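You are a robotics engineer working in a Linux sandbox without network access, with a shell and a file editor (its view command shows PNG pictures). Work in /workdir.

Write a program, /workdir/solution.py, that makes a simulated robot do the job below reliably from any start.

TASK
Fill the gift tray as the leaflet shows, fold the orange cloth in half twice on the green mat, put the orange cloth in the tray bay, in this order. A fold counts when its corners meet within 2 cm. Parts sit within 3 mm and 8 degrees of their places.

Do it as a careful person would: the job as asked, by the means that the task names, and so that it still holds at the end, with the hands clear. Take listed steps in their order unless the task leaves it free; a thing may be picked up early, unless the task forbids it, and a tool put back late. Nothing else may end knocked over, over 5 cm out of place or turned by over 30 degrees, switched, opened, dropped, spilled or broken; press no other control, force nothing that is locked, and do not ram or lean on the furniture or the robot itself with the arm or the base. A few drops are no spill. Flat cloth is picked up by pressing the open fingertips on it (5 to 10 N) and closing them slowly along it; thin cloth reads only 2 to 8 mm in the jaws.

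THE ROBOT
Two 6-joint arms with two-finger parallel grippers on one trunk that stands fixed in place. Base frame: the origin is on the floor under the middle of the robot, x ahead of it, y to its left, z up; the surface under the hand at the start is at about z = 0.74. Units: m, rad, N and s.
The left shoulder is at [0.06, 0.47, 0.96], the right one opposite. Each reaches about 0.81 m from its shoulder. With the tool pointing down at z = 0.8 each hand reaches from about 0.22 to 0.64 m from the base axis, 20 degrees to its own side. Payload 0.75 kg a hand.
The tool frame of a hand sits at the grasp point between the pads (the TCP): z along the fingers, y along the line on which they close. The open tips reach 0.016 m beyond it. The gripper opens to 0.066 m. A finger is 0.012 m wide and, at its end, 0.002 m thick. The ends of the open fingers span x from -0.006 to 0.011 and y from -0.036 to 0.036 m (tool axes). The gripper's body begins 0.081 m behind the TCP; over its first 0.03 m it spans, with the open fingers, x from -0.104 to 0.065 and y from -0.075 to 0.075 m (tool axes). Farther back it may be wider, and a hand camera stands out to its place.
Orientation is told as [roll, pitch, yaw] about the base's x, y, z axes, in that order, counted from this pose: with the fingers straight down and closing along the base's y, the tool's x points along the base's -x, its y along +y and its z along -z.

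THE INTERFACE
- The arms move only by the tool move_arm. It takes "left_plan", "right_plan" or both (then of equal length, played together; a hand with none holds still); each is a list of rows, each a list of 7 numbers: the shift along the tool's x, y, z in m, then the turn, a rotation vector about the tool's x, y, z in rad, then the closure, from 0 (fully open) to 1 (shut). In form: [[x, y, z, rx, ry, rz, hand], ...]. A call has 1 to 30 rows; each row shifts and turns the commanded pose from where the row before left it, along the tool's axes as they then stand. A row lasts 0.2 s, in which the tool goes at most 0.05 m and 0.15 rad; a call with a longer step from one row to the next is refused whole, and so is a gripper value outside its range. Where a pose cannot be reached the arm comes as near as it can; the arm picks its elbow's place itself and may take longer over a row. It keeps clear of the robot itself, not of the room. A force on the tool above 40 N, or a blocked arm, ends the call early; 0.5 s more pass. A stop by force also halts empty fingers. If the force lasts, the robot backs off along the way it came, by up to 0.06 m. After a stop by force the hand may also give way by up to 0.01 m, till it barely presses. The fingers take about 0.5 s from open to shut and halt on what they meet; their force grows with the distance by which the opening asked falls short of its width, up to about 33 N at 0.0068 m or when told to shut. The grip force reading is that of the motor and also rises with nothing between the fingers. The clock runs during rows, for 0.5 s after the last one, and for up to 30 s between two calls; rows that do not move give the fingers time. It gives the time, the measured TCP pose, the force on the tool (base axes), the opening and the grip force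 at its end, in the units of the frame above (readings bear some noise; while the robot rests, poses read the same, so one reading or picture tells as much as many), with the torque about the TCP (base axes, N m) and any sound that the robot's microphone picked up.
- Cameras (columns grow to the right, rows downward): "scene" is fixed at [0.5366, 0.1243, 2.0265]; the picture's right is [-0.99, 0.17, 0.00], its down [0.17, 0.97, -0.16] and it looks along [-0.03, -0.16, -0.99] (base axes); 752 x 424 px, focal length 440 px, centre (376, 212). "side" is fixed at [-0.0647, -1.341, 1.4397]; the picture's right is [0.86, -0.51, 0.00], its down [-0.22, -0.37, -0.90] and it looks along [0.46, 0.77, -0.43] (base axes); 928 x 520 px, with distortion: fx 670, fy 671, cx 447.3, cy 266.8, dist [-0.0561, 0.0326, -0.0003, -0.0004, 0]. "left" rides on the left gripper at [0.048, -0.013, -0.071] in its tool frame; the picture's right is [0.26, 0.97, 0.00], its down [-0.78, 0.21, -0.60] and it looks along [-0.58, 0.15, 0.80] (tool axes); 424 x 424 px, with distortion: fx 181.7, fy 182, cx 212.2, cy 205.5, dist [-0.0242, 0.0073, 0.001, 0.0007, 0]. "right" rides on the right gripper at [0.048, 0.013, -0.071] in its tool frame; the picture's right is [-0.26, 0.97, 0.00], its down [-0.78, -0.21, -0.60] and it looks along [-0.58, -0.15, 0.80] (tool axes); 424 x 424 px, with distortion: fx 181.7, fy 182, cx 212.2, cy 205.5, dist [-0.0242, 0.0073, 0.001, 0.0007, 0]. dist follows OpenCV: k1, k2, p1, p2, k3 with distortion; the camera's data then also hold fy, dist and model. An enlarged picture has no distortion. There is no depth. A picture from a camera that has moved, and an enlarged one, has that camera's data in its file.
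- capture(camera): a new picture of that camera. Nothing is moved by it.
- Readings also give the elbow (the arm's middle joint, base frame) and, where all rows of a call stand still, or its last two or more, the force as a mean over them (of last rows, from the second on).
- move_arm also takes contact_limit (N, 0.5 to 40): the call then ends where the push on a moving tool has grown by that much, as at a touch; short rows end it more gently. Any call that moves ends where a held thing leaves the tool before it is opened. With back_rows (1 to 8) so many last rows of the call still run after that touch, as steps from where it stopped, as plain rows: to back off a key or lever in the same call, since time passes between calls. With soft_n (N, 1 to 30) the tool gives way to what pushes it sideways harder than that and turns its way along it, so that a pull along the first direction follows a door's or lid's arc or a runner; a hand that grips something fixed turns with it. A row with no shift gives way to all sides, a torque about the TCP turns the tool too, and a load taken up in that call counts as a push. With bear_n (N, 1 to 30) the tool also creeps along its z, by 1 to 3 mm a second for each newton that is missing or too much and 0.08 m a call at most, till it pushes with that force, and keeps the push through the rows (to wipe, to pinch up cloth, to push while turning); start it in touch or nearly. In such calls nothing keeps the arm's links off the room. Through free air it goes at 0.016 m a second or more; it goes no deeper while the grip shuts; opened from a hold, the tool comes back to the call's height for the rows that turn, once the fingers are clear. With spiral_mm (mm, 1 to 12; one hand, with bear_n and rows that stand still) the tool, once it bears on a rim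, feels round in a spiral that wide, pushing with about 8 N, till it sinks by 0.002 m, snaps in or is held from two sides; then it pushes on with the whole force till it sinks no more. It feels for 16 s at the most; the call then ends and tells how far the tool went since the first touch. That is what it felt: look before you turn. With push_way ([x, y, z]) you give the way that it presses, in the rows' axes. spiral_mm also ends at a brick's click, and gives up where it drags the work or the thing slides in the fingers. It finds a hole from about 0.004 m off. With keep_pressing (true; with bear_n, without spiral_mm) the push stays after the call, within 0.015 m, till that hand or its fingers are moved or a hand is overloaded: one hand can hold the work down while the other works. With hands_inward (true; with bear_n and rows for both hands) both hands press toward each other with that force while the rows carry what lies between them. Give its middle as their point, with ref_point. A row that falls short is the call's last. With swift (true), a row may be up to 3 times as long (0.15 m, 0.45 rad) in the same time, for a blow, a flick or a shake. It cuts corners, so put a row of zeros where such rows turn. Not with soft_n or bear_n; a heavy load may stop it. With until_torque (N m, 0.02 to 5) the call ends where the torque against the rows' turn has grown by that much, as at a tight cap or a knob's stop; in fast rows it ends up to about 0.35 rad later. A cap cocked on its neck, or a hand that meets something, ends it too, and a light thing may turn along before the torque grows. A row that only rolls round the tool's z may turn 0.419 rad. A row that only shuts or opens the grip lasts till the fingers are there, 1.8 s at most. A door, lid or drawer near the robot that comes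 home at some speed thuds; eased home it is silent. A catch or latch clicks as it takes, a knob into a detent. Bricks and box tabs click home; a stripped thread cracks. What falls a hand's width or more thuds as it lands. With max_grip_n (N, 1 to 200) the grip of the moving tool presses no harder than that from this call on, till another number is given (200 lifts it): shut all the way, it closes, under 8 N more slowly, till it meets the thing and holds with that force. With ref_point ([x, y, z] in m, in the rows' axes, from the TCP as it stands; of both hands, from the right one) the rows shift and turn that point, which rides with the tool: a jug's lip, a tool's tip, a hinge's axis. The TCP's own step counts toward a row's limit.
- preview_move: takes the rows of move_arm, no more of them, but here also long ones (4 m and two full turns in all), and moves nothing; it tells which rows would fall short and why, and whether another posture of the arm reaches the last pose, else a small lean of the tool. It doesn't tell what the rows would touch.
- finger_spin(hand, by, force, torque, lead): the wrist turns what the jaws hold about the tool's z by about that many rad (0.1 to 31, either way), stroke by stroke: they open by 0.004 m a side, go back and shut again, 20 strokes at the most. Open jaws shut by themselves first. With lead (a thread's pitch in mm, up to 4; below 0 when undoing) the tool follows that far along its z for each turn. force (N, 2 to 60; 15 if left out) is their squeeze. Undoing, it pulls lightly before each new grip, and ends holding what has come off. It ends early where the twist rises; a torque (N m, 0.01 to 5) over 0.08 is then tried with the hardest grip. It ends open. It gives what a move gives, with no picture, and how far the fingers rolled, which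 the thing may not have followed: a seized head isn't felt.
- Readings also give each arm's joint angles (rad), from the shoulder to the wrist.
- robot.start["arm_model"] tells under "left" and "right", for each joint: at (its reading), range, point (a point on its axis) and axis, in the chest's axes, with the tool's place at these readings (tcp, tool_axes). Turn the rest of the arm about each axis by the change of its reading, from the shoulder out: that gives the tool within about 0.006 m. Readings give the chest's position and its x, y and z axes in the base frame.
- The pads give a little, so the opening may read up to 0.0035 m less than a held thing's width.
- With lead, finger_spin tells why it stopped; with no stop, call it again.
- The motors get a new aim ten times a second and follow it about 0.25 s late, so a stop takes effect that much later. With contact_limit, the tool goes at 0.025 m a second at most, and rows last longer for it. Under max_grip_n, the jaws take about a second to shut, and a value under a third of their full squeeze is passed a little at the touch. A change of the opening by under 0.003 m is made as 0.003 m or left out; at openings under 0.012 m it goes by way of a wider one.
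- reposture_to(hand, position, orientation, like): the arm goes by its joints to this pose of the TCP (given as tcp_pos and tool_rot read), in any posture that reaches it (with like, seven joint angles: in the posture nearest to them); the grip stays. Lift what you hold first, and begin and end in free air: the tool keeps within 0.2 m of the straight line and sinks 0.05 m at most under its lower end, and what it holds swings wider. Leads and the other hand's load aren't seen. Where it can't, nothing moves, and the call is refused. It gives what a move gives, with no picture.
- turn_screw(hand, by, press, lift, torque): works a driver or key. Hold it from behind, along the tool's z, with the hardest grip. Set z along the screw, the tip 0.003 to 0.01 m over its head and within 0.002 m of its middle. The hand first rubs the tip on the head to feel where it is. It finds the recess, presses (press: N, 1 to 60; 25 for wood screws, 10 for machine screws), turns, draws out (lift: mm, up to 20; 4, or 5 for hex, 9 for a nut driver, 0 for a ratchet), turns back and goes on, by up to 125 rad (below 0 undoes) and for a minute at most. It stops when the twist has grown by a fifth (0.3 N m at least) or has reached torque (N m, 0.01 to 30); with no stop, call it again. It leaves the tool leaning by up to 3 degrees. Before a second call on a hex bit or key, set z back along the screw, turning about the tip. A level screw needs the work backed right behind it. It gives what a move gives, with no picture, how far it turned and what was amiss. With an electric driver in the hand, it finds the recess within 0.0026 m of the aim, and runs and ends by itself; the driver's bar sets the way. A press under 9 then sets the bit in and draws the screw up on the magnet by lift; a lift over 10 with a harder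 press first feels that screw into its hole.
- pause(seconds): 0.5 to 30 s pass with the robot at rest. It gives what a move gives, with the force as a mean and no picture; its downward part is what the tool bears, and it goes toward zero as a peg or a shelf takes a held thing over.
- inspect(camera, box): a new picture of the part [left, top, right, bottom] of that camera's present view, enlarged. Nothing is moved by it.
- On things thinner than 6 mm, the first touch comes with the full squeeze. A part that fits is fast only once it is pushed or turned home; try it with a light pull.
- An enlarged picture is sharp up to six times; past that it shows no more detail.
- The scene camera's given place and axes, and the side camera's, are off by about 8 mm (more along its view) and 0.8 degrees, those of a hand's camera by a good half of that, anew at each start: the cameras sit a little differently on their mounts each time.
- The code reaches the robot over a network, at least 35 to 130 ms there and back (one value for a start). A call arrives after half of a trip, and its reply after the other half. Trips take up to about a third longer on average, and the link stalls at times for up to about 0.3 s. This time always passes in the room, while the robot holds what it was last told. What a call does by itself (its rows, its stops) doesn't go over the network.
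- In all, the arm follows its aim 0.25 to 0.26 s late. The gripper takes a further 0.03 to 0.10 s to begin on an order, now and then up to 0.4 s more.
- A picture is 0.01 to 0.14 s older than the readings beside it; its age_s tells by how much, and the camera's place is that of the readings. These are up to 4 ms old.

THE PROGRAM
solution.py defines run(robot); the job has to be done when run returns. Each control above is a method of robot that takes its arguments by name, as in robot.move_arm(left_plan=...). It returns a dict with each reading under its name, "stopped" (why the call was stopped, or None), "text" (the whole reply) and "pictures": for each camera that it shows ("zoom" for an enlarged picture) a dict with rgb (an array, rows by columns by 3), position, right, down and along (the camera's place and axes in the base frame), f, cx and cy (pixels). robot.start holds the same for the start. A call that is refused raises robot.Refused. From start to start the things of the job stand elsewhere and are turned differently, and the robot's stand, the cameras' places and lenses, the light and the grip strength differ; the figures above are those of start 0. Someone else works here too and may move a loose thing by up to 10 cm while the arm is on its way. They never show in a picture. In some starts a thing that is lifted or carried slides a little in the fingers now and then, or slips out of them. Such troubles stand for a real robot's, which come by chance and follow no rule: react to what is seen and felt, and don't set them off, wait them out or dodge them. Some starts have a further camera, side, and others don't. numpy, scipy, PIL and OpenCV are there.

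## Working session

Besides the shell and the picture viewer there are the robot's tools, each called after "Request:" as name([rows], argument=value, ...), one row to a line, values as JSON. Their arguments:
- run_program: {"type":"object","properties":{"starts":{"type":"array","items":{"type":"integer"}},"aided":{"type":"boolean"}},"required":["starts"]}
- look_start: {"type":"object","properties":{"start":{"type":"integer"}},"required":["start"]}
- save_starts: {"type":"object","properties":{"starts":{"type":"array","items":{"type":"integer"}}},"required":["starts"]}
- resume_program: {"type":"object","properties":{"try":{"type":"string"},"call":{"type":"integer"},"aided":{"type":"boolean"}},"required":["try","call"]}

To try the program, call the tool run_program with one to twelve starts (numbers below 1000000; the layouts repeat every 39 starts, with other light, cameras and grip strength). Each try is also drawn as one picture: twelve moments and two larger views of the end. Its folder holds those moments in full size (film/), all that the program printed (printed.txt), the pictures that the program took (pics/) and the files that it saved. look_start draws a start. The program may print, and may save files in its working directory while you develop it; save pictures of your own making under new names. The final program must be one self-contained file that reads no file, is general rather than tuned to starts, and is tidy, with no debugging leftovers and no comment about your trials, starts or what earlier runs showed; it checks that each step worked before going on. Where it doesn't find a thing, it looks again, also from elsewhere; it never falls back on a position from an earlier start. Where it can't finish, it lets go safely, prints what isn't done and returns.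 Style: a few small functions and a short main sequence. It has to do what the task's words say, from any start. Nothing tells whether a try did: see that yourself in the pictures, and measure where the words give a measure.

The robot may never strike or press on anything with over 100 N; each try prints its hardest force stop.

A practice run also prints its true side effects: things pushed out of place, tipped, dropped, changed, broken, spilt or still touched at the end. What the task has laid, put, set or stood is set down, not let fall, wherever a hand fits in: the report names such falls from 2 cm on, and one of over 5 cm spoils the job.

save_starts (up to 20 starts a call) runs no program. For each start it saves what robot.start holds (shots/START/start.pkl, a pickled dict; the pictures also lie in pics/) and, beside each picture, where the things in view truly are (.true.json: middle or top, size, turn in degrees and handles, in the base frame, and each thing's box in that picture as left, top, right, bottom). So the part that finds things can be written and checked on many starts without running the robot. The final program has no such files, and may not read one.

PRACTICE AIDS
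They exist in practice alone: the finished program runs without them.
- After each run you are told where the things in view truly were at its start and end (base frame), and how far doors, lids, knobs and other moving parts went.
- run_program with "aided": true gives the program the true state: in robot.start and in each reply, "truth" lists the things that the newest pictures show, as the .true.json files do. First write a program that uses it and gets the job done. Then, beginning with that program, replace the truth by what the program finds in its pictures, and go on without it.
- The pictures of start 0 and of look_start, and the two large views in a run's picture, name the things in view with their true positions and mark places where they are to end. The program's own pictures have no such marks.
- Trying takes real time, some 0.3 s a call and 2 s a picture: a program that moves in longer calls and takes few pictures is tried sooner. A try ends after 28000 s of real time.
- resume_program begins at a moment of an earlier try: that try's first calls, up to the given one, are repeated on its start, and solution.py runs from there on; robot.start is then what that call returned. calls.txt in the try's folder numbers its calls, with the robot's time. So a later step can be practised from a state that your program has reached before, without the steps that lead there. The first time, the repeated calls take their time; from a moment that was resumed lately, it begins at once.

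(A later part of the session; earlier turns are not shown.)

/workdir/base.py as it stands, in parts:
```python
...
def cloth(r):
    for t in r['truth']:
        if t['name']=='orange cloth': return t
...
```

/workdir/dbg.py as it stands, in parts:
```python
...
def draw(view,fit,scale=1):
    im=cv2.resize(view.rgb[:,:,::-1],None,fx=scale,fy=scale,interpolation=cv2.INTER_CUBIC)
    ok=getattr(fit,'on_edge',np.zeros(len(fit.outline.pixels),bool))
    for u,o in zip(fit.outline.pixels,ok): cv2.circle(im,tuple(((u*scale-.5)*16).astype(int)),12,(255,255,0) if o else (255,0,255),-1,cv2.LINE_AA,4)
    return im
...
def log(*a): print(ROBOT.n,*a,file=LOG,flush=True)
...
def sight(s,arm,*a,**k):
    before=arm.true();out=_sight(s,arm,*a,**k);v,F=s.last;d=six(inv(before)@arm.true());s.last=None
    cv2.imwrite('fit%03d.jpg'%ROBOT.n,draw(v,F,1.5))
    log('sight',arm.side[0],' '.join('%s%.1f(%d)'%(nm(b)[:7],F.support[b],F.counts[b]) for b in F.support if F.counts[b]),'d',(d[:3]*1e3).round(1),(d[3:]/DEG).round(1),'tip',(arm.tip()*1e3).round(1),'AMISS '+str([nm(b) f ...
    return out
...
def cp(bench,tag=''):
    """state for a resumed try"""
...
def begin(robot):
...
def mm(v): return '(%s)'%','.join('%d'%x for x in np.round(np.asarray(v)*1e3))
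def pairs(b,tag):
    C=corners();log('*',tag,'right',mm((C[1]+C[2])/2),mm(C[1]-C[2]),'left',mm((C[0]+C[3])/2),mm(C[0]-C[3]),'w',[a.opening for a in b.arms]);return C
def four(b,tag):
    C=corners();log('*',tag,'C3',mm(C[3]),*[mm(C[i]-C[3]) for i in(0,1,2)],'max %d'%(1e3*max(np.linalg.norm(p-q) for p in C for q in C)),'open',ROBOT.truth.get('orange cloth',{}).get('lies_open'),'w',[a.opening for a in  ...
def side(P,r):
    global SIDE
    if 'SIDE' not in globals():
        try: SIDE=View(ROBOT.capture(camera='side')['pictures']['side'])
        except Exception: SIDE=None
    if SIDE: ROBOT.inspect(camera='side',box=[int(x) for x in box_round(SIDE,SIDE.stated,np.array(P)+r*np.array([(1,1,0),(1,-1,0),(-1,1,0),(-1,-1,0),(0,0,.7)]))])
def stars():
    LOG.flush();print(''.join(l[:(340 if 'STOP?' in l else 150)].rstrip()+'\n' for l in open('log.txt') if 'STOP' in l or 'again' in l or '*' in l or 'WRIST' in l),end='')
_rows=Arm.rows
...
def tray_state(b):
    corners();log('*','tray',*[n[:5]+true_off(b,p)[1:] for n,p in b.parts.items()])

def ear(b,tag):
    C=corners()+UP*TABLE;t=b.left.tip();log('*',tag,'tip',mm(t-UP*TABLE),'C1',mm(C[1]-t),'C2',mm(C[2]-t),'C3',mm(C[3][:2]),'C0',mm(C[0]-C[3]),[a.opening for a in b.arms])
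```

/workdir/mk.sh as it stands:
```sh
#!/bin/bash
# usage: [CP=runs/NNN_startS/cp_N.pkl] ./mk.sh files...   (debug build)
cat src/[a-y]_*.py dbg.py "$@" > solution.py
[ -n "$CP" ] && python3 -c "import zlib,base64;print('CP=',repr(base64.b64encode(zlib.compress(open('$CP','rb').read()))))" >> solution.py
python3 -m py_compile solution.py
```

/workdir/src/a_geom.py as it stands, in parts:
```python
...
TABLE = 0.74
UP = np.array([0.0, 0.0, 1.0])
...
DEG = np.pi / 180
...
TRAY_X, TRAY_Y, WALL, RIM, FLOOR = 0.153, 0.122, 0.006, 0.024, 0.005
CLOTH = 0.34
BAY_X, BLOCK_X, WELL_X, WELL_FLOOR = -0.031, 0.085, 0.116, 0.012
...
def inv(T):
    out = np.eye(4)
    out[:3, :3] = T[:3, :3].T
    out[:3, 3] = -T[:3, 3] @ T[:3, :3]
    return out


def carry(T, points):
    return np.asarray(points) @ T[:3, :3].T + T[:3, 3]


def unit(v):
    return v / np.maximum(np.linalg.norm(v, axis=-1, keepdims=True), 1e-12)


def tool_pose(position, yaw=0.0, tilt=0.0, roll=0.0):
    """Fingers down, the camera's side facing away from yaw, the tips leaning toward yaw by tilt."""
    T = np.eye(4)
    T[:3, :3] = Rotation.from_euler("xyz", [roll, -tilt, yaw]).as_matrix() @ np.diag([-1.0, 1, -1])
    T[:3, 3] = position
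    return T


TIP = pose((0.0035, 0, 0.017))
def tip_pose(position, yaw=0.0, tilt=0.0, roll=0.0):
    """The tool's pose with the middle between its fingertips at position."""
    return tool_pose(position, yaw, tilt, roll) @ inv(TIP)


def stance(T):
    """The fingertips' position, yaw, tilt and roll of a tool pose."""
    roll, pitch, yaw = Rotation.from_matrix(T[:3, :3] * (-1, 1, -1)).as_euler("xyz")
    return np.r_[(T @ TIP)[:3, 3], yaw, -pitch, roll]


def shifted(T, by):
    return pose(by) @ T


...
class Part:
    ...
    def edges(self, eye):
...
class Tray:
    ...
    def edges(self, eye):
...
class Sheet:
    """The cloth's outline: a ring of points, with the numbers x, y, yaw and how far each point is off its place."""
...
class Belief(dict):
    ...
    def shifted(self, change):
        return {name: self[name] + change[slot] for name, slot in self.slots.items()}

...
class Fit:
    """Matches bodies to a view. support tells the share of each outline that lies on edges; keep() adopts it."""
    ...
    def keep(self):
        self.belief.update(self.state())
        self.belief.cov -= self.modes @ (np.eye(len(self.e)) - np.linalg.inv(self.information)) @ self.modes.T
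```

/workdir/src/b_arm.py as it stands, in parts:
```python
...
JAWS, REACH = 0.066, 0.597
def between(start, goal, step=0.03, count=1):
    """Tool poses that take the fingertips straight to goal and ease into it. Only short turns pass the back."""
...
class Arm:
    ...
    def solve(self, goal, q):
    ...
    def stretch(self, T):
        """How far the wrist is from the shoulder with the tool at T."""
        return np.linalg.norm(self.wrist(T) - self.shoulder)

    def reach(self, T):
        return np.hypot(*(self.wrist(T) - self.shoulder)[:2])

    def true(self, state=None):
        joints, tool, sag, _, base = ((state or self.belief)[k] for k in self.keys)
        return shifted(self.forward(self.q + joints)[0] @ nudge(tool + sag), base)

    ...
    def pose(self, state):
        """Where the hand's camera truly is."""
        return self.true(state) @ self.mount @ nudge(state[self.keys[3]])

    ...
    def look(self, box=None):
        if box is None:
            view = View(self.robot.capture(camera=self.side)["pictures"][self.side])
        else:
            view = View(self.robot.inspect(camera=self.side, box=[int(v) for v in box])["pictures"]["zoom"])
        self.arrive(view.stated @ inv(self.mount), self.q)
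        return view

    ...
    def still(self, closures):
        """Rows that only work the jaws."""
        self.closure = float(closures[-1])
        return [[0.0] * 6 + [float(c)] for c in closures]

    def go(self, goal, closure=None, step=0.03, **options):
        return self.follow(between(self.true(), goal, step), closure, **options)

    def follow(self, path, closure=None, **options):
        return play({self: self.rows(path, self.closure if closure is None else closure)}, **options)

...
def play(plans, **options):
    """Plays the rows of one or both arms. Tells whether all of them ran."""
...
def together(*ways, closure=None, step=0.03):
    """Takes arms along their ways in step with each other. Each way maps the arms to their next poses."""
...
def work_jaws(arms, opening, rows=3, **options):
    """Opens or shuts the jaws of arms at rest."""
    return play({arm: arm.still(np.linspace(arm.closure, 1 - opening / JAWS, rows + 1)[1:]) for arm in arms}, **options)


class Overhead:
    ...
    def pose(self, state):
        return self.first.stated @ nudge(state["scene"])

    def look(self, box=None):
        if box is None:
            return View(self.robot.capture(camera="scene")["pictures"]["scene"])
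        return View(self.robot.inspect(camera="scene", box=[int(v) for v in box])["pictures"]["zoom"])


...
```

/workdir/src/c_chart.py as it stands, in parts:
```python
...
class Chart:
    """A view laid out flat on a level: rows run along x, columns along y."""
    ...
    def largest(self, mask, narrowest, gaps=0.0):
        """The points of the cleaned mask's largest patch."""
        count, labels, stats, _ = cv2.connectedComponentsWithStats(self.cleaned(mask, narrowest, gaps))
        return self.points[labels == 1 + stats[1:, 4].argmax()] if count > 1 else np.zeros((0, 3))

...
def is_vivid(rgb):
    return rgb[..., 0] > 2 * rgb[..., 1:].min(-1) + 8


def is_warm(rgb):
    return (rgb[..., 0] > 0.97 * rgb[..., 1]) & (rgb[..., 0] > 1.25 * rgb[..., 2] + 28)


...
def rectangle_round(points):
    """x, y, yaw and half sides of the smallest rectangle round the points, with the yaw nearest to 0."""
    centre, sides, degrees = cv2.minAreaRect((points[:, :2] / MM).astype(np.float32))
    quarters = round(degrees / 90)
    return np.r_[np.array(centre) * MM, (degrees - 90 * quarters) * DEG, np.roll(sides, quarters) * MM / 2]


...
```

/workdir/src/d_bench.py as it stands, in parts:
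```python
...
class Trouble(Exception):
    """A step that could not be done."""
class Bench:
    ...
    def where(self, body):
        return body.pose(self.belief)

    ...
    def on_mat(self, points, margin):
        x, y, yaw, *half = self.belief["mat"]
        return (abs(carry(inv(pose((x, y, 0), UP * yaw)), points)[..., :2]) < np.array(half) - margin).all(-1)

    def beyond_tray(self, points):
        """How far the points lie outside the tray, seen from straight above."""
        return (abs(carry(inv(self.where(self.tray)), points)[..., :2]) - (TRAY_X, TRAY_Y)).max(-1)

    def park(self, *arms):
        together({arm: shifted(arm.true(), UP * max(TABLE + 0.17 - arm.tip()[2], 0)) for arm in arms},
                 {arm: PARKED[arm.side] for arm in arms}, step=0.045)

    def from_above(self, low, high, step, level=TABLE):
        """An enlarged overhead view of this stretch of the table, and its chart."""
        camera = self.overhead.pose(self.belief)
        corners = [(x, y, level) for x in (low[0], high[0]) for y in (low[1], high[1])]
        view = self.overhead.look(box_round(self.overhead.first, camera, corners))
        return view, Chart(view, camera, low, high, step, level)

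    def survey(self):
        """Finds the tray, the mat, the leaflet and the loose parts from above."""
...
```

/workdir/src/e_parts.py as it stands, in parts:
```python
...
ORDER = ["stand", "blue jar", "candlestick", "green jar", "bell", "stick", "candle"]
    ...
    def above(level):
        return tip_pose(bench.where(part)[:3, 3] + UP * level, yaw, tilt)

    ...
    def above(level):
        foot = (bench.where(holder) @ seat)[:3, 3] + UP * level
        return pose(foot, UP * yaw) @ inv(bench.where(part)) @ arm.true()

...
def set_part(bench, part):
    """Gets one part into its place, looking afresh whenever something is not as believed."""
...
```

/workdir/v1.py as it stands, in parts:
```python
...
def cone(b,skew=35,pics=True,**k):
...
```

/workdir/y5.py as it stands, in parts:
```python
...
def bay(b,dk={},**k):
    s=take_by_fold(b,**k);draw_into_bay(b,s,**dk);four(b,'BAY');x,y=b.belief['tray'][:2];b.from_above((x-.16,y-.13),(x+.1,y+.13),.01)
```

```bash
cd /workdir && cp src/f_cloth.py old/f_cloth_v5.py && cat > src/f_cloth.py <<'E'


# ---------------------------------------------------------------- seeing the cloth

# Corners and edge middles, from the near left corner round by the right: the edge middles are odd.
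RING = np.array([(-1, 1), (-1, 0), (-1, -1), (0, -1), (1, -1), (1, 0), (1, 1), (0, 1)])


def find_cloth(bench):
    """The cloth's outline on the mat, from above."""
    view, chart = bench.from_above((0.15, -0.25), (0.8, 0.55), 0.002)
    free = bench.on_mat(chart.points, 0.005) & (bench.beyond_tray(chart.points) > 0.015)
    points = chart.largest(is_warm(chart.rgb) & free, 0.03, 0.01)
    if len(points) < 2000:
        raise Trouble("the cloth was not found on the mat")
    x, y, yaw, *half = rectangle_round(points)
    sheet = Sheet(bench.belief, (x, y, yaw), RING * half, [0.004, 0.004, 0.02], 0.006)
    fit = Fit(bench.belief, view, bench.overhead, [*sheet.hems, bench.tray, bench.mat], [bench.tray])
    fit.keep()
    cv2.imwrite('fit%03d.jpg' % ROBOT.n, draw(view, fit))  #D
    return sheet


def frame(sheet, belief):
    """The middle of the sheet's corners, its yaw, and its axes ahead and to the left."""
    corners = sheet.points(belief)[::2]
    ahead = unit(corners[2:].sum(0) - corners[:2].sum(0))
    return corners.mean(0), np.arctan2(ahead[1], ahead[0]), ahead, np.cross(UP, ahead)


def corner_from_above(bench, guess, way, reach=0.05):
    """The cloth's corner near guess that points this way, seen from above on the level of guess."""
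    _, chart = bench.from_above(guess[:2] - reach, guess[:2] + reach, 0.0007, guess[2])
    points = chart.largest(is_warm(chart.rgb) & (bench.beyond_tray(chart.points) > 0.005), 0.002)
    if len(points) < 300:
        raise Trouble("a corner of the cloth was not found")
    return points[np.argmax(points @ way)]


def tip_from_above(bench, arm):
    """Where the overhead camera shows the ends of the shut fingers, which lie on the cloth."""
    tip, way = arm.tip(), unit(arm.true()[:3, 2] * (1, 1, 0))
    _, chart = bench.from_above(tip[:2] - 0.03, tip[:2] + 0.03, 0.0005, tip[2])
    red, green = chart.rgb[..., 0], chart.rgb[..., 1]
    points = chart.largest((red < 95) & (green < 1.2 * red + 4) & ~is_vivid(chart.rgb), 0.003)
    end = points[points @ way > (points @ way).max(initial=0) - 0.004]
    seen = end.mean(0) + 0.002 * way if len(end) else tip
    log('+ tip seen', mm(seen - tip))  #D
    return seen if np.linalg.norm(seen - tip) < 0.015 else tip


def outmost(bench, arm, guess, way):
    """The cloth's corner that points this way, as the hand's camera shows it on the level of guess, or None."""
    chart = Chart(arm.look(), arm.pose(bench.belief), guess - 0.07, guess + 0.07, 0.001, guess[2])
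    points = chart.largest(is_warm(chart.rgb) & (bench.beyond_tray(chart.points) > 0.002), 0.003)
    if len(points) > 150:
        corner = points[np.argmax(points @ way)]
        if chart.seen[np.linalg.norm(chart.points - corner, axis=-1) < 0.005].all() and abs(corner - guess).max() < 0.06:
            return corner


def meeting(rays, guess):
    """The point nearest to the rays, each an eye and a point that it sees."""
    across = [np.eye(3) - np.outer(unit(point - eye), unit(point - eye)) for eye, point in rays]
    return np.linalg.solve(sum(across) + 0.01 * np.eye(3), sum(A @ p for A, (_, p) in zip(across, rays)) + 0.01 * guess)


# ---------------------------------------------------------------- the first fold

# Laying the hanging cloth down: how far the hands have come, their height, and their lean ahead in degrees.
LAYING = [(0, 0.146, -20), (0.03, 0.13, -20), (0.075, 0.113, -20), (0.125, 0.085, -15), (0.175, 0.035, -10),
          (0.205, 0.006, 0)]
CREASE_AT = np.array([0.445, 0.145, 0])


def leaning(point, yaw=0.0, ahead=0.0, left=0.0):
    """The tool's pose with the fingertips at point, turned by yaw, then pointing ahead and to the left by degrees."""
    lean = pose(point, (left * DEG, 0, 0)) @ pose(rotvec=(0, -ahead * DEG, 0))
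    return lean @ tool_pose((0, 0, 0), yaw * DEG) @ inv(TIP)


def reaching(arm, point, yaw, heading=None, ahead=0.0, most=0.58):
    """The pose nearest to this one in which the arm reaches point, by leaning along heading or from the shoulder."""
    heading = np.arctan2(*(point - arm.shoulder)[1::-1]) if heading is None else heading
    for tilt in np.arange(45) * DEG:
        T = pose(point, tilt * np.array([np.sin(heading), -np.cos(heading), 0])) @ leaning((0, 0, 0), yaw / DEG, ahead)
        if arm.stretch(T) < most:
            break
    return T


def raised(goals, height):
    return {arm: shifted(goal, UP * height) for arm, goal in goals.items()}


def has_cloth(*arms):
    return all(0.0007 < arm.opening < 0.009 for arm in arms)


def let_go(bench, *arms):
    work_jaws(arms, 0.02, 1)
    bench.park(*arms)


def hover(bench, goals, sheet, opening):
    """Brings the hands over the poses that goals() gives. Tells whether they see the sheet where it was."""
    together(raised(goals(), 0.09), closure=1 - opening / JAWS, step=0.04)
    return all(len(set(bench.sight(arm, sheet.hems)) & set(sheet.hems)) < 3 for arm in goals())


def press_and_close(goals, opening, force, rows):
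    together(raised(goals, 0.012), step=0.015)
    together(raised(goals, 0.002), step=0.004)
    play({arm: arm.still([arm.closure] * 3) for arm in goals}, bear_n=force)
    work_jaws(goals, opening, rows, bear_n=force)


def crease(bench):
    """Gathers a crease across the middle of the cloth, so that both hands can take it by its ends."""
    arm, sheet = bench.left, find_cloth(bench)

    def middle():
        centre, yaw, _, left = frame(sheet, bench.belief)
        return {arm: reaching(arm, centre + 0.02 * left, yaw - 90 * DEG, yaw - 90 * DEG)}

    arm.go(tool_pose(frame(sheet, bench.belief)[0] + (-0.1, 0.17, 0.2), -30 * DEG), step=0.045)
    bench.sight(arm, sheet.hems)
    in_place = hover(bench, middle, sheet, 0.05)
    log('+ flat', in_place, *[mm(d[:2]) for d in sheet.points(bench.belief)[::2] - corners()])  #D
    if in_place:
        press_and_close(middle(), 0.008, 4, 6)
        together(raised(middle(), 0.012), step=0.005)
        work_jaws([arm], 0.03, 2)
    bench.park(arm)
    return in_place


def take_by_crease(bench):
    """Pinches the middles of the left and right edges. Gives how much cloth lies between the hands, and how the
    right hand had to turn from its usual hold to reach."""
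    sheet = find_cloth(bench)

    def ends():
        points, (_, yaw, ahead, left) = sheet.points(bench.belief), frame(sheet, bench.belief)
        spots = [points[i] + ahead * (ahead @ ((points[i - 1] + points[(i + 1) % 8]) / 2 - points[i])) + inward * left
                 for i, inward in ((7, -0.022), (3, 0.022))]
        return {bench.left: reaching(bench.left, spots[0], yaw - 90 * DEG, yaw - 90 * DEG),
                bench.right: tip_pose(spots[1], yaw + 90 * DEG, 28 * DEG) @ awry}

    for share in np.linspace(0, 1, 11):
        awry = inv(tip_pose((0, 0, 0), 0, 28 * DEG)) @ tip_pose((0, 0, 0), -28 * DEG * share, (28 + 10 * share) * DEG)
        if bench.right.stretch(ends()[bench.right]) < 0.585:
            break
    if hover(bench, ends, sheet, 0.042):
        log('+ creased', share, *[mm(d[:2]) for d in sheet.points(bench.belief)[::2] - corners()])  #D
        press_and_close(ends(), 0, 2, 8)
        if max(arm.opening for arm in bench.arms) > 0.006:
            work_jaws(bench.arms, 0, 4, bear_n=2)
        if has_cloth(*bench.arms):
            points, left = sheet.points(bench.belief), frame(sheet, bench.belief)[3]
            return CLOTH - (points[7] - bench.left.tip()) @ left - (bench.right.tip() - points[3]) @ left, awry
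    log('* no pinch', [a.opening for a in bench.arms])  #D
    let_go(bench, *bench.arms)


def lay_down(bench, span, awry):
    """Lifts the cloth by its crease and lays it down doubled, the crease on its far side. The right hand holds on."""
    way = bench.left.tip() - bench.right.tip()
    start, yaw = (bench.left.tip() + bench.right.tip()) / 2, np.arctan2(-way[0], way[1])

    def hands(centre, height, ahead=0.0, yaw=0.0):
        centre, half = np.r_[centre[:2], TABLE + height], (span / 2 - 0.002) * np.array([-np.sin(yaw), np.cos(yaw), 0])
        return {bench.left: reaching(bench.left, centre + half, yaw - 90 * DEG, None, ahead),
                bench.right: reaching(bench.right, centre - half, yaw + 90 * DEG, None, ahead) @ awry}

    back = CREASE_AT - (LAYING[-1][0], 0, 0)
    together(hands(start, 0.06, 0, yaw), hands((start + back) / 2, 0.19, 0, yaw), hands(back, 0.19, -20), step=0.02)
    together(*[hands(back + (s, 0, 0), height, ahead) for s, height, ahead in LAYING], step=0.012)
    if not has_cloth(*bench.arms):
        raise Trouble("the cloth slipped from the fingers")
    let_go(bench, bench.left)
    pairs(bench, 'FOLD1 %.3f' % span)  #D


# ---------------------------------------------------------------- the second fold

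def headed(point, heading, roll, pitch):
    return pose(point, UP * heading * DEG) @ leaning((0, 0, 0), roll, pitch)


def tip_up(bench, awry):
    """The right hand tips its end of the cloth up, and the left one comes round. Gives about where the corner is."""
    bench.right.go(leaning((0.455, -0.06, TABLE + 0.09), 100, 7, -10) @ awry, step=0.012)
    together(*[{bench.left: headed((0.3, y, 0.96), -10, roll, pitch)} for y, roll, pitch in
               ((0.35, -80, 0), (0.25, -145, 0), (0.12, -205, 15), (0.02, -235, 30))], step=0.045)
    return bench.right.tip() + (-0.1, -0.065, -0.068)


def scoop(bench, corner, opening=0.046):
    """The left hand slides a finger under the raised corner and takes both its layers. Tells whether it has them."""
    left, rays = bench.left, []

    def low_finger(*shift, opening=opening):
        return headed(corner + shift, -10, 102, 46) @ pose((0, -opening / 2, 0))

    for arm, place in ((bench.right, None), (left, (-0.03, 0.05, 0.06)), (left, (-0.03, 0.01, 0.02))):
        if place:
            arm.go(low_finger(*place), 1 - opening / JAWS, step=0.025)
        bench.sight(arm)
        point = outmost(bench, arm, corner, (-1, -1, 0))
        if point is not None:
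            rays.append((arm.pose(bench.belief)[:3, 3], point))
            corner = meeting(rays, corner)
    C = corners() + UP * TABLE  #D
    log('+ tri', len(rays), mm(corner - C[2]), 'C2', mm(C[2] - UP * TABLE), 'C1', mm(C[1] - C[2]))  #D
    inside, low = np.array([0.017, 0.008, 0]), UP * max(-0.016, TABLE + 0.003 - corner[2])
    together(*[{left: low_finger(*inside + low + (x, 0, 0))} for x in (-0.035, 0)], step=0.008)
    shares = np.r_[np.linspace(0.1, 1, 10), 1, 1]
    left.follow([low_finger(*inside + low * (1 - t) + UP * 0.008 * t, opening=opening * (1 - t)) for t in shares],
                1 - opening * (1 - shares) / JAWS)
    ear(bench, 'shut'); side([corner + (.02, 0, 0)], .05)  #D
    if not has_cloth(left):
        left.go(low_finger(-0.03, 0.01, 0.02), 1 - opening / JAWS, step=0.01)
    return has_cloth(left)


def flap(corner, heading, grip, angle):
    """The left hand's pose with the cloth's right half turned up by angle. The half rolls over as a cone."""
    rise, apex = max(np.sin(angle * DEG), 0), pose((0.03, 0.003 - CLOTH / 2, 0))
    hinge = pose(rotvec=-UP * 35 * DEG * rise ** (0.7 if angle < 90 else 2))[:3, 0]
    flat = leaning((grip[0], grip[1] + 0.006 - CLOTH, 0), 90, 90 - 46 * np.cos(angle * DEG))
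    slack = 0.012 * rise * np.cross(hinge, UP) + UP * 0.016 * abs(np.cos(angle * DEG))
    return pose(corner, UP * heading) @ shifted(apex @ pose(rotvec=-hinge * angle * DEG) @ inv(apex) @ flat, slack)


def turn_over(bench, awry):
    """The right hand lets go. The left one turns the right half over and brings its corner onto the lower one."""
    left, right = bench.arms
    together({left: headed((0.345, -0.135, TABLE + 0.03), -10, 102, 46),
              right: leaning((0.472, -0.122, TABLE + 0.02), 93, 3) @ awry}, step=0.01)
    let_go(bench, right)
    held = corner_from_above(bench, left.tip() + (-0.01, -0.01, 0.005), (-0.6, -1, 0))
    corner = corner_from_above(bench, np.r_[held[:2] + (0, 0.32), TABLE], (-1, 1, 0), 0.09)
    heading = np.arctan2(*(corner - held)[1::-1]) - 90 * DEG
    grip = carry(pose(rotvec=-UP * heading), tip_from_above(bench, left) - held)
    C = corners(); log('+ alone grip', mm(grip), 'hd %.1f' % (heading / DEG), 'K', mm(held - C[2] - UP * TABLE), mm(C[1] - C[2]), 'J', mm((corner - C[3])[:2]), mm(C[0] - C[3]), 'len %.3f' % np.linalg.norm(corner - held))  #D
    left.follow(between(left.true(), flap(corner, heading, grip, 20), 0.01)
                + [flap(corner, heading, grip, angle) for angle in range(23, 96, 3)])
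    again = corner_from_above(bench, corner, (-1, 1, 0))
    corner = again if np.linalg.norm(again - corner) < 0.02 else corner
    C = corners(); log('+ J', mm((again - C[3])[:2]), mm(C[0] - C[3]), mm(C[3]))  #D
    left.follow([flap(corner, heading, grip, angle) for angle in [*range(98, 171, 3), 172, 173, 173]])
    miss = tip_from_above(bench, left) - left.tip()
    left.go(shifted(flap(corner, heading, grip, 180), (0.006, 0.011, -0.004) - miss), step=0.005)
    four(bench, 'turned'); side([left.tip() + (.03, -.03, 0)], .07)  #D
    if not has_cloth(left):
        raise Trouble("the cloth slipped from the fingers")


def slide_out(bench):
    """The left hand opens and draws its lower finger out from under the corner."""
    left, T = bench.left, bench.left.true()
    back = -0.028 * unit(T[:3, 2] * (1, 1, 0))
    work_jaws([left], 0.012, 1)
    together({left: shifted(T, back + UP * 0.004)}, {left: shifted(T, back + UP * 0.04)}, step=0.01)
    together({left: shifted(T, UP * 0.15)}, {left: headed((0.3, 0.3, 0.96), 0, -90, 0)}, step=0.04)
    bench.park(left)
    four(bench, 'FOLD2'); bench.from_above((.24, -.04), (.56, .26), .01)  #D


def attempt(what, step, *arguments):
    """Repeats a step till it tells that it worked, and gives what it told."""
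    for _ in range(4):
        if result := step(*arguments):
            return result
    raise Trouble(what)


def fold_cloth(bench):
    attempt("the cloth was not where it had been seen", crease, bench)
    span, awry = attempt("the cloth could not be picked up", take_by_crease, bench)
    lay_down(bench, span, awry)
    bench.awry = awry; cp(bench, 'fold1')  #D
    attempt("the doubled cloth's corner could not be taken", scoop, bench, tip_up(bench, awry))
    turn_over(bench, awry)
    slide_out(bench)
    cp(bench, 'fold2')  #D


# ---------------------------------------------------------------- into the bay

def take_by_fold(bench, along=0.4, opening=0.05):
    """The right hand pins the cloth behind its last fold and gathers the fold against that finger. Gives the way
    from the fingers to the cloth's middle."""
    arm, sheet = bench.right, find_cloth(bench)
    points = sheet.points(bench.belief)
    pin = np.r_[points[2, 0] + along * (points[4, 0] - points[2, 0]), points[3, 1:]] + (0, 0.035, 0)
    T = reaching(arm, pin, 0, 0, 5, 0.588)
    log('+ fold', mm(pin), np.round(stance(T)[3:] / DEG))  #D

    def jaws(width, height=-0.002):
        return shifted(T, (0, -width / 2, height))

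    arm.go(jaws(opening, 0.1), 1 - opening / JAWS, step=0.04)
    bench.sight(arm)
    arm.follow(between(arm.true(), jaws(opening, 0.02), 0.015) + between(jaws(opening, 0.02), jaws(opening), 0.004))
    widths = np.r_[np.linspace(opening, 0, 12)[1:], 0, 0]
    arm.follow([jaws(width) for width in widths], 1 - widths / JAWS)
    four(bench, 'shut')  #D
    if has_cloth(arm):
        return [frame(sheet, bench.belief)[0] - pin]
    let_go(bench, arm)


def draw_into_bay(bench, middle):
    """Draws the folded cloth over the tray's rim and lets go of it in the bay."""
    arm = bench.right
    x, y, _ = carry(bench.where(bench.tray), (BAY_X + 0.012 - middle[0], TRAY_Y, 0))
    way = [(x, y + 0.01, 0.038), (x, y - 0.09, 0.038), (x, y - 0.15, 0.02), (x, y - 0.175, 0.011)]
    together({arm: shifted(arm.true(), (0, -0.02, 0.027))}, *[{arm: leaning(UP * TABLE + p, 0, 10)} for p in way], step=0.012)
    four(bench, 'drag')  #D
    work_jaws([arm], 0.024, 1)
    arm.go(shifted(arm.true(), UP * 0.05), step=0.01)
    bench.park(arm)
    four(bench, 'BAY'); x, y = bench.belief['tray'][:2]; bench.from_above((x - .16, y - .13), (x + .16, y + .13), .01)  #D


def stow_cloth(bench):
    draw_into_bay(bench, *attempt("the folded cloth could not be picked up", take_by_fold, bench))
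E
cat > y9.py <<'E'
def run(robot):
    b=begin(robot);b.park(*b.arms);b.survey()
    x,y=b.belief['tray'][:2]
    for p,yaw,tilt in(((.32,y,.93),0,10),((.38,y+.17,.9),60,0)):
        b.right.go(tool_pose(p,yaw*DEG,tilt*DEG),step=.045);b.sight(b.right)
    try:
        for name in ORDER: cp(b,name);set_part(b,b.parts[name])
        b.park(b.right);cp(b,'filled');fold_cloth(b);stow_cloth(b)
    except Trouble as e: print(e)
    tray_state(b);stars()
E
sed -i "s/def ear(b,tag):\n//; s/log('\*',tag,'tip',mm(t-UP/log('+',tag,'tip',mm(t-UP/; s/def four(b,tag):/def four(b,tag):/; s/C=corners();log('\*',tag,'C3',mm(C\[3\]),\*/C=corners();log('*' if tag.isupper() else '+',tag,'C3',mm(C[3]),*/" dbg.py
sed -i "s/ or 'WRIST' in l),end/),end/" dbg.py; grep -n "def stars" -A1 dbg.py; ./mk.sh y9.py
```

```text
73:def stars():
74-    LOG.flush();print(''.join(l[:(340 if 'STOP?' in l else 150)].rstrip()+'\n' for l in open('log.txt') if 'STOP' in l or 'again' in l or '*' in l),end='')
```

Request:
run_program(starts=[0,9,20,16,26,37], aided=true)

```text
start 0: the program ran to its end; ended at 395 s after 259 calls; force stops 0; side effects: none; picture: runs/137_start0/film.png
truly, at the start (base frame, m): incense stand middle [0.468, -0.21, 0.757], turned -124.0 degrees; blue powder jar middle [0.315, -0.227, 0.765], turned -81.0 degrees; brass bell middle [0.558, -0.192, 0.779], turned -79.0 degrees; green powder jar middle [0.501, -0.125, 0.765], turned -156.0 degrees; brass candlestick middle [0.375, -0.098, 0.763], turned -52.0 degrees; white candle middle [0.251, -0.197, 0.765], turned 13.0 degrees; stubby incense stick middle [0.426, -0.217, 0.758], turned 46.0 degrees; orange cloth middle [0.4, 0.147, 0.742], its own corners [[0.238, 0.32, 0.74], [0.222, -0.01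, 0.74], [0.561, -0.027, 0.74], [0.578, 0.303, 0.74]], 100% lying open; green mat top [0.547, -0.08, 0.74], turned -90.0 degrees; tray bay top [0.365, -0.385, 0.745], turned -90.0 degrees; red-lined gift tray middle [0.396, -0.385, 0.752], turned -90.0 degrees
truly, at the end (base frame, m): incense stand middle [0.512, -0.291, 0.769], turned 176.0 degrees; blue powder jar middle [0.513, -0.332, 0.777], turned -80.0 degrees; brass bell middle [0.513, -0.382, 0.791], turned -79.0 degrees; green powder jar middle [0.513, -0.431, 0.777], turned -157.0 degrees; brass candlestick middle [0.513, -0.477, 0.775], turned -54.0 degrees; white candle middle [0.513, -0.476, 0.807], turned 103.0 degrees; stubby incense stick middle [0.513, -0.291, 0.792], turned 47.0 degrees; orange cloth middle [0.365, -0.37, 0.752], its own corners [[0.313, -0.294, 0.745], [0.288, -0.326, 0.745], [0.282, -0.308, 0.745], [0.306, -0.303, 0.745]], 17% lying open; green mat top [0.547, -0.08, 0.74], turned -90.0 degrees; tray bay top [0.365, -0.385, 0.745], turned -90.0 degrees; gold parcel middle [0.337, -0.775, 0.757], turned -85.0 degrees; wick packet middle [0.447, -0.775, 0.755], turned -93.0 degrees; floor fan vanes middle [0.447, 0.785, 0.99], turned to 0.0 degrees (shut 0.0, open 180.0); red-lined gift tray middle [0.396, -0.385, 0.752], turned -90.0 degrees; teal box lid flap middle [0.412, -0.883, 0.741], turned to 0.0 degrees (shut 90.0, open 0.0)
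truly, parts that move: floor fan vanes turns from 0 (shut) to 180 (open) degrees: 0 at the start, 0 to 0 on the way, 0 at the end; teal box lid flap turns from 90 (shut) to 0 (open) degrees: 0 at the start, 0 to 0 on the way, 0 at the end
206 * FOLD1 0.297 right (313,-24,1) (-4,13,1) left (318,314,1) (21,11,1) w [0.0204, 0.0016]
243 * FOLD2 C3 (327,174,0) (23,17,0) (-7,-11,1) (-5,7,2) max 41 open 0.22 w [0.0124, 0.0197]
257 * BAY C3 (306,-303,5) (7,9,0) (-18,-23,0) (-24,-5,0) max 40 open 0.17 w [0.0124, 0.0243]
259 * tray stand(0,0,0)0 blue (1,0,0)0 green(1,0,0)0 bell(1,1,0)0 candl(1,0,0)0 candl(1,1,1)0 stick(1,0,0)0

start 9: the program ran to its end; ended at 403 s after 272 calls; force stops 0; side effects: none; picture: runs/137_start9/film.png
truly, at the start (base frame, m): incense stand middle [0.58, -0.033, 0.757], turned -73.0 degrees; blue powder jar middle [0.407, -0.023, 0.765], turned 120.0 degrees; brass bell middle [0.573, -0.104, 0.779], turned -113.0 degrees; green powder jar middle [0.348, -0.104, 0.765], turned 22.0 degrees; brass candlestick middle [0.46, -0.109, 0.763], turned -20.0 degrees; white candle middle [0.259, -0.095, 0.765], turned 56.0 degrees; stubby incense stick middle [0.532, -0.038, 0.758], turned -101.0 degrees; orange cloth middle [0.429, 0.229, 0.742], its own corners [[0.226, 0.35, 0.74], [0.301, 0.029, 0.74], [0.633, 0.106, 0.74], [0.557, 0.428, 0.74]], 100% lying open; green mat top [0.547, 0.02, 0.74], turned -90.0 degrees; tray bay top [0.365, -0.285, 0.745], turned -90.0 degrees; red-lined gift tray middle [0.396, -0.285, 0.752], turned -90.0 degrees; leaflet middle [0.752, -0.15, 0.873], turned -84.0 degrees
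truly, at the end (base frame, m): incense stand middle [0.513, -0.192, 0.769], turned -147.0 degrees; blue powder jar middle [0.513, -0.231, 0.777], turned 120.0 degrees; brass bell middle [0.512, -0.282, 0.791], turned 127.0 degrees; green powder jar middle [0.512, -0.33, 0.777], turned 22.0 degrees; brass candlestick middle [0.512, -0.376, 0.775], turned -20.0 degrees; white candle middle [0.513, -0.376, 0.807], turned 146.0 degrees; stubby incense stick middle [0.513, -0.192, 0.792], turned 169.0 degrees; orange cloth middle [0.362, -0.279, 0.751], its own corners [[0.288, -0.218, 0.746], [0.284, -0.214, 0.745], [0.283, -0.213, 0.746], [0.296, -0.206, 0.745]], 19% lying open; green mat top [0.547, 0.02, 0.74], turned -90.0 degrees; tray bay top [0.365, -0.285, 0.745], turned -90.0 degrees; gold parcel middle [0.337, -0.675, 0.757], turned -85.0 degrees; wick packet middle [0.447, -0.675, 0.755], turned -93.0 degrees; teal box lid flap middle [0.412, -0.783, 0.741], turned to 0.0 degrees (shut 90.0, open 0.0); teal box left lid wing middle [0.275, -0.896, 0.741], turned to 0.0 degrees (shut 90.0, open 0.0); teal box lid middle [0.412, -0.9, 0.741], turned to 0.0 degrees (shut 90.0, open 0.0)
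truly, parts that move: teal box lid flap turns from 90 (shut) to 0 (open) degrees: 0 at the start, 0 to 0 on the way, 0 at the end; teal box left lid wing turns from 90 (shut) to 0 (open) degrees: 0 at the start, 0 to 0 on the way, 0 at the end; teal box lid turns from 90 (shut) to 0 (open) degrees: 0 at the start, 0 to 0 on the way, 0 at the end
25 miss* stand
219 * FOLD1 0.292 right (323,-30,1) (8,-1,1) left (318,306,1) (5,-5,1) w [0.0197, 0.0017]
256 * FOLD2 C3 (342,173,0) (6,-1,1) (4,7,1) (1,7,1) max 9 open 0.22 w [0.0116, 0.0197]
270 * BAY C3 (296,-206,5) (-8,-12,1) (-12,-8,0) (-13,-7,1) max 14 open 0.19 w [0.0116, 0.0238]
272 * tray stand(1,-1,0)0 blue (1,1,0)0 green(0,1,0)0 bell(0,1,0)0 candl(0,1,0)0 candl(1,1,1)0 stick(1,-1,0)0

start 20: the program ran to its end; ended at 431 s after 302 calls; force stops 0; side effects: none; picture: runs/137_start20/film.png
truly, at the start (base frame, m): incense stand middle [0.441, -0.216, 0.757], turned 123.0 degrees; blue powder jar middle [0.556, -0.294, 0.765], turned 106.0 degrees; brass bell middle [0.447, -0.288, 0.779], turned -110.0 degrees; green powder jar middle [0.585, -0.22, 0.765], turned -39.0 degrees; brass candlestick middle [0.362, -0.216, 0.763], turned 79.0 degrees; white candle middle [0.36, -0.303, 0.765], turned -97.0 degrees; stubby incense stick middle [0.3, -0.198, 0.758], turned -62.0 degrees; orange cloth middle [0.436, 0.045, 0.742], its own corners [[0.227, 0.156, 0.74], [0.318, -0.161, 0.74], [0.645, -0.068, 0.74], [0.554, 0.25, 0.74]], 100% lying open; green mat top [0.547, -0.18, 0.74], turned -90.0 degrees; tray bay top [0.365, -0.485, 0.745], turned -90.0 degrees; red-lined gift tray middle [0.396, -0.485, 0.752], turned -90.0 degrees
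truly, at the end (base frame, m): incense stand middle [0.512, -0.391, 0.769], turned 128.0 degrees; blue powder jar middle [0.511, -0.432, 0.777], turned 105.0 degrees; brass bell middle [0.512, -0.482, 0.791], turned -108.0 degrees; green powder jar middle [0.513, -0.531, 0.777], turned -24.0 degrees; brass candlestick middle [0.513, -0.577, 0.775], turned 79.0 degrees; white candle middle [0.513, -0.578, 0.807], turned -97.0 degrees; stubby incense stick middle [0.513, -0.391, 0.792], turned -60.0 degrees; orange cloth middle [0.361, -0.475, 0.754], its own corners [[0.313, -0.404, 0.747], [0.305, -0.413, 0.745], [0.3, -0.4, 0.748], [0.324, -0.404, 0.745]], 18% lying open; green mat top [0.547, -0.18, 0.74], turned -90.0 degrees; tray bay top [0.365, -0.485, 0.745], turned -90.0 degrees; floor fan vanes middle [0.447, 0.684, 0.99], turned to 0.0 degrees (shut 0.0, open 180.0); red-lined gift tray middle [0.396, -0.485, 0.752], turned -90.0 degrees; gold parcel middle [0.337, -0.875, 0.757], turned -85.0 degrees; wick packet middle [0.447, -0.875, 0.755], turned -93.0 degrees
truly, parts that move: floor fan vanes turns from 0 (shut) to 180 (open) degrees: 0 at the start, 0 to 0 on the way, 0 at the end; teal box lid flap turns from 90 (shut) to 0 (open) degrees: 0 at the start, 0 to 0 on the way, 0 at the end
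9 again stand 0.042
37 again blue jar 0.0516
148 miss* stick
158 miss* stick
168 miss* stick
178 miss* stick
249 * FOLD1 0.293 right (312,-33,1) (5,6,1) left (304,304,1) (7,2,1) w [0.0196, 0.0016]
286 * FOLD2 C3 (326,177,0) (11,6,1) (4,-3,8) (4,12,9) max 15 open 0.23 w [0.0118, 0.0196]
300 * BAY C3 (324,-404,5) (-11,0,2) (-19,-9,0) (-24,4,3) max 24 open 0.18 w [0.0118, 0.0242]
302 * tray stand(0,0,0)0 blue (-1,0,0)0 green(1,0,0)0 bell(0,1,0)0 candl(1,0,0)0 candl(1,-1,1)0 stick(1,0,0)0

start 16: the program ran to its end; ended at 367 s after 253 calls; force stops 0; side effects: none; picture: runs/137_start16/film.png
truly, at the start (base frame, m): incense stand middle [0.435, 0.005, 0.757], turned 19.0 degrees; blue powder jar middle [0.38, -0.052, 0.765], turned -39.0 degrees; brass bell middle [0.481, -0.104, 0.779], turned -53.0 degrees; green powder jar middle [0.547, -0.015, 0.765], turned -46.0 degrees; brass candlestick middle [0.306, -0.022, 0.763], turned -83.0 degrees; white candle middle [0.238, -0.02, 0.765], turned 129.0 degrees; stubby incense stick middle [0.274, -0.094, 0.758], turned -152.0 degrees; orange cloth middle [0.434, 0.256, 0.742], its own corners [[0.285, 0.439, 0.74], [0.245, 0.112, 0.74], [0.583, 0.071, 0.74], [0.622, 0.399, 0.74]], 100% lying open; green mat top [0.547, 0.02, 0.74], turned -90.0 degrees; tray bay top [0.365, -0.285, 0.745], turned -90.0 degrees; red-lined gift tray middle [0.396, -0.285, 0.752], turned -90.0 degrees
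truly, at the end (base frame, m): incense stand middle [0.513, -0.191, 0.769], turned -56.0 degrees; blue powder jar middle [0.513, -0.232, 0.777], turned -39.0 degrees; brass bell middle [0.512, -0.282, 0.791], turned -53.0 degrees; green powder jar middle [0.513, -0.33, 0.777], turned -1.0 degrees; brass candlestick middle [0.511, -0.377, 0.775], turned -83.0 degrees; white candle middle [0.512, -0.377, 0.807], turned -142.0 degrees; stubby incense stick middle [0.514, -0.191, 0.792], turned -151.0 degrees; orange cloth middle [0.357, -0.277, 0.752], its own corners [[0.287, -0.213, 0.745], [0.291, -0.203, 0.745], [0.273, -0.21, 0.745], [0.309, -0.209, 0.745]], 18% lying open; green mat top [0.547, 0.02, 0.74], turned -90.0 degrees; tray bay top [0.365, -0.285, 0.745], turned -90.0 degrees; gold parcel middle [0.337, -0.675, 0.757], turned -85.0 degrees; wick packet middle [0.447, -0.675, 0.755], turned -93.0 degrees; teal box lid flap middle [0.412, -0.783, 0.741], turned to 0.0 degrees (shut 90.0, open 0.0); teal box left lid wing middle [0.275, -0.896, 0.741], turned to 0.0 degrees (shut 90.0, open 0.0); teal box lid middle [0.412, -0.9, 0.741], turned to 0.0 degrees (shut 90.0, open 0.0)
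truly, parts that move: teal box lid flap turns from 90 (shut) to 0 (open) degrees: 0 at the start, 0 to 0 on the way, 0 at the end; teal box left lid wing turns from 90 (shut) to 0 (open) degrees: 0 at the start, 0 to 0 on the way, 0 at the end; teal box lid turns from 90 (shut) to 0 (open) degrees: 0 at the start, 0 to 0 on the way, 0 at the end
200 * FOLD1 0.294 right (312,-27,1) (-1,0,1) left (304,311,1) (-4,-4,1) w [0.0196, 0.0016]
237 * FOLD2 C3 (323,160,0) (-7,0,0) (-10,6,1) (-13,4,1) max 13 open 0.22 w [0.012, 0.0196]
251 * BAY C3 (309,-209,5) (-22,-4,0) (-17,6,0) (-36,-1,1) max 36 open 0.18 w [0.012, 0.0244]
253 * tray stand(1,0,0)0 blue (1,0,0)0 green(1,1,0)0 bell(0,1,0)0 candl(-1,0,0)0 candl(0,0,1)0 stick(2,0,0)0

start 26: the program ran to its end; ended at 468 s after 323 calls; force stops 2, the hardest at 40 N; side effects: none; picture: runs/137_start26/film.png
truly, at the start (base frame, m): incense stand middle [0.64, -0.279, 0.757], turned 61.0 degrees; blue powder jar middle [0.573, -0.253, 0.765], turned -34.0 degrees; brass bell middle [0.311, -0.193, 0.779], turned 134.0 degrees; green powder jar middle [0.404, -0.229, 0.765], turned 25.0 degrees; brass candlestick middle [0.429, -0.147, 0.763], turned -25.0 degrees; white candle middle [0.499, -0.204, 0.765], turned -28.0 degrees; stubby incense stick middle [0.668, -0.196, 0.758], turned -98.0 degrees; orange cloth middle [0.529, 0.063, 0.742], its own corners [[0.359, 0.227, 0.74], [0.359, -0.102, 0.74], [0.699, -0.103, 0.74], [0.699, 0.227, 0.74]], 100% lying open; green mat top [0.597, -0.13, 0.74], turned -90.0 degrees; tray bay top [0.415, -0.435, 0.745], turned -90.0 degrees; red-lined gift tray middle [0.446, -0.435, 0.752], turned -90.0 degrees
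truly, at the end (base frame, m): incense stand middle [0.563, -0.341, 0.769], turned -13.0 degrees; blue powder jar middle [0.563, -0.382, 0.777], turned -35.0 degrees; brass bell middle [0.563, -0.432, 0.791], turned 134.0 degrees; green powder jar middle [0.563, -0.481, 0.777], turned 25.0 degrees; brass candlestick middle [0.563, -0.527, 0.775], turned -26.0 degrees; white candle middle [0.563, -0.526, 0.807], turned -28.0 degrees; stubby incense stick middle [0.563, -0.341, 0.792], turned 172.0 degrees; orange cloth middle [0.395, -0.4, 0.758], its own corners [[0.342, -0.299, 0.773], [0.383, -0.298, 0.783], [0.333, -0.42, 0.745], [0.354, -0.318, 0.745]], 19% lying open; green mat top [0.597, -0.13, 0.74], turned -90.0 degrees; tray bay top [0.416, -0.434, 0.745], turned -90.0 degrees; gold parcel middle [0.387, -0.825, 0.757], turned -85.0 degrees; floor fan vanes middle [0.497, 0.734, 0.99], turned to 0.0 degrees (shut 0.0, open 180.0); red-lined gift tray middle [0.447, -0.434, 0.752], turned -90.0 degrees; wick packet middle [0.497, -0.825, 0.755], turned -93.0 degrees
truly, parts that move: floor fan vanes turns from 0 (shut) to 180 (open) degrees: 0 at the start, 0 to 0 on the way, 0 at the end; teal box lid flap turns from 90 (shut) to 0 (open) degrees: 0 at the start, 0 to 0 on the way, 0 at the end
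56 again candlestick 0.0423
212 * no pinch [0.0, 0.0017]
228 * FOLD1 0.291 right (319,-26,0) (-10,7,0) left (320,311,1) (-11,2,1) w [0.0199, 0.0017]
242 STOP stopped in row 2 (left hand): the force on the tool passed its limit a (365,-95,763) (452,-51,854)
271 STOP stopped in row 3 (left hand): the force on the tool passed its limit a (376,-75,762) (452,-51,854)
307 * FOLD2 C3 (355,172,0) (-25,-2,0) (-14,2,0) (-70,-162,3) max 176 open 0.26 w [0.0115, 0.0199]
321 * BAY C3 (354,-318,5) (-12,19,28) (29,20,38) (-21,-102,0) max 137 open 0.19 w [0.0115, 0.0238]
323 * tray stand(0,-1,0)0 blue (0,-1,0)0 green(0,-1,0)0 bell(0,0,0)0 candl(0,-1,0)0 candl(0,0,1)0 stick(0,-1,0)0

start 37: the program ran to its end; ended at 392 s after 256 calls; force stops 0; side effects: none; picture: runs/137_start37/film.png
truly, at the start (base frame, m): incense stand middle [0.612, -0.227, 0.757], turned 54.0 degrees; blue powder jar middle [0.353, -0.111, 0.765], turned 151.0 degrees; brass bell middle [0.451, -0.144, 0.779], turned -65.0 degrees; green powder jar middle [0.58, -0.1, 0.765], turned 102.0 degrees; brass candlestick middle [0.271, -0.143, 0.763], turned -175.0 degrees; white candle middle [0.367, -0.216, 0.765], turned 24.0 degrees; stubby incense stick middle [0.325, -0.173, 0.758], turned -76.0 degrees; orange cloth middle [0.453, 0.147, 0.742], its own corners [[0.332, 0.35, 0.74], [0.246, 0.032, 0.74], [0.574, -0.058, 0.74], [0.66, 0.261, 0.74]], 100% lying open; green mat top [0.547, -0.08, 0.74], turned -90.0 degrees; tray bay top [0.365, -0.385, 0.745], turned -90.0 degrees; red-lined gift tray middle [0.396, -0.385, 0.752], turned -90.0 degrees; leaflet middle [0.777, -0.313, 0.873], turned -84.0 degrees
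truly, at the end (base frame, m): incense stand middle [0.513, -0.291, 0.769], turned -20.0 degrees; blue powder jar middle [0.513, -0.332, 0.777], turned 151.0 degrees; brass bell middle [0.512, -0.382, 0.791], turned -65.0 degrees; green powder jar middle [0.513, -0.431, 0.777], turned 147.0 degrees; brass candlestick middle [0.512, -0.477, 0.775], turned -172.0 degrees; white candle middle [0.513, -0.476, 0.807], turned 24.0 degrees; stubby incense stick middle [0.513, -0.29, 0.792], turned -79.0 degrees; orange cloth middle [0.344, -0.321, 0.76], its own corners [[0.265, -0.23, 0.747], [0.296, -0.211, 0.787], [0.249, -0.428, 0.755], [0.28, -0.251, 0.762]], 28% lying open; green mat top [0.547, -0.08, 0.74], turned -90.0 degrees; tray bay top [0.365, -0.385, 0.745], turned -90.0 degrees; gold parcel middle [0.337, -0.775, 0.757], turned -85.0 degrees; wick packet middle [0.447, -0.775, 0.755], turned -93.0 degrees; floor fan vanes middle [0.447, 0.785, 0.99], turned to 0.0 degrees (shut 0.0, open 180.0); red-lined gift tray middle [0.396, -0.385, 0.752], turned -90.0 degrees; teal box lid flap middle [0.412, -0.883, 0.741], turned to 0.0 degrees (shut 90.0, open 0.0)
truly, parts that move: floor fan vanes turns from 0 (shut) to 180 (open) degrees: 0 at the start, 0 to 0 on the way, 0 at the end; teal box lid flap turns from 90 (shut) to 0 (open) degrees: 0 at the start, 0 to 0 on the way, 0 at the end
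203 * FOLD1 0.288 right (311,-30,1) (6,3,1) left (309,310,0) (-6,3,0) w [0.0194, 0.0018]
237 STOP?  left hand out of reach, approached as far as the arm can: row 2 (row 2: the arm would meet the robot's body; short by 0.004 m and 0.0 rad)
240 * FOLD2 C3 (346,183,0) (-16,7,0) (3,24,0) (-79,-186,5) max 225 open 0.31 w [0.0122, 0.0198]
254 * BAY C3 (280,-251,22) (-15,21,-15) (16,40,25) (-31,-177,-7) max 224 open 0.28 w [0.0122, 0.0238]
256 * tray stand(1,0,0)0 blue (1,0,0)0 green(1,0,0)0 bell(0,1,0)0 candl(0,0,0)0 candl(1,1,1)0 stick(1,1,0)0
```

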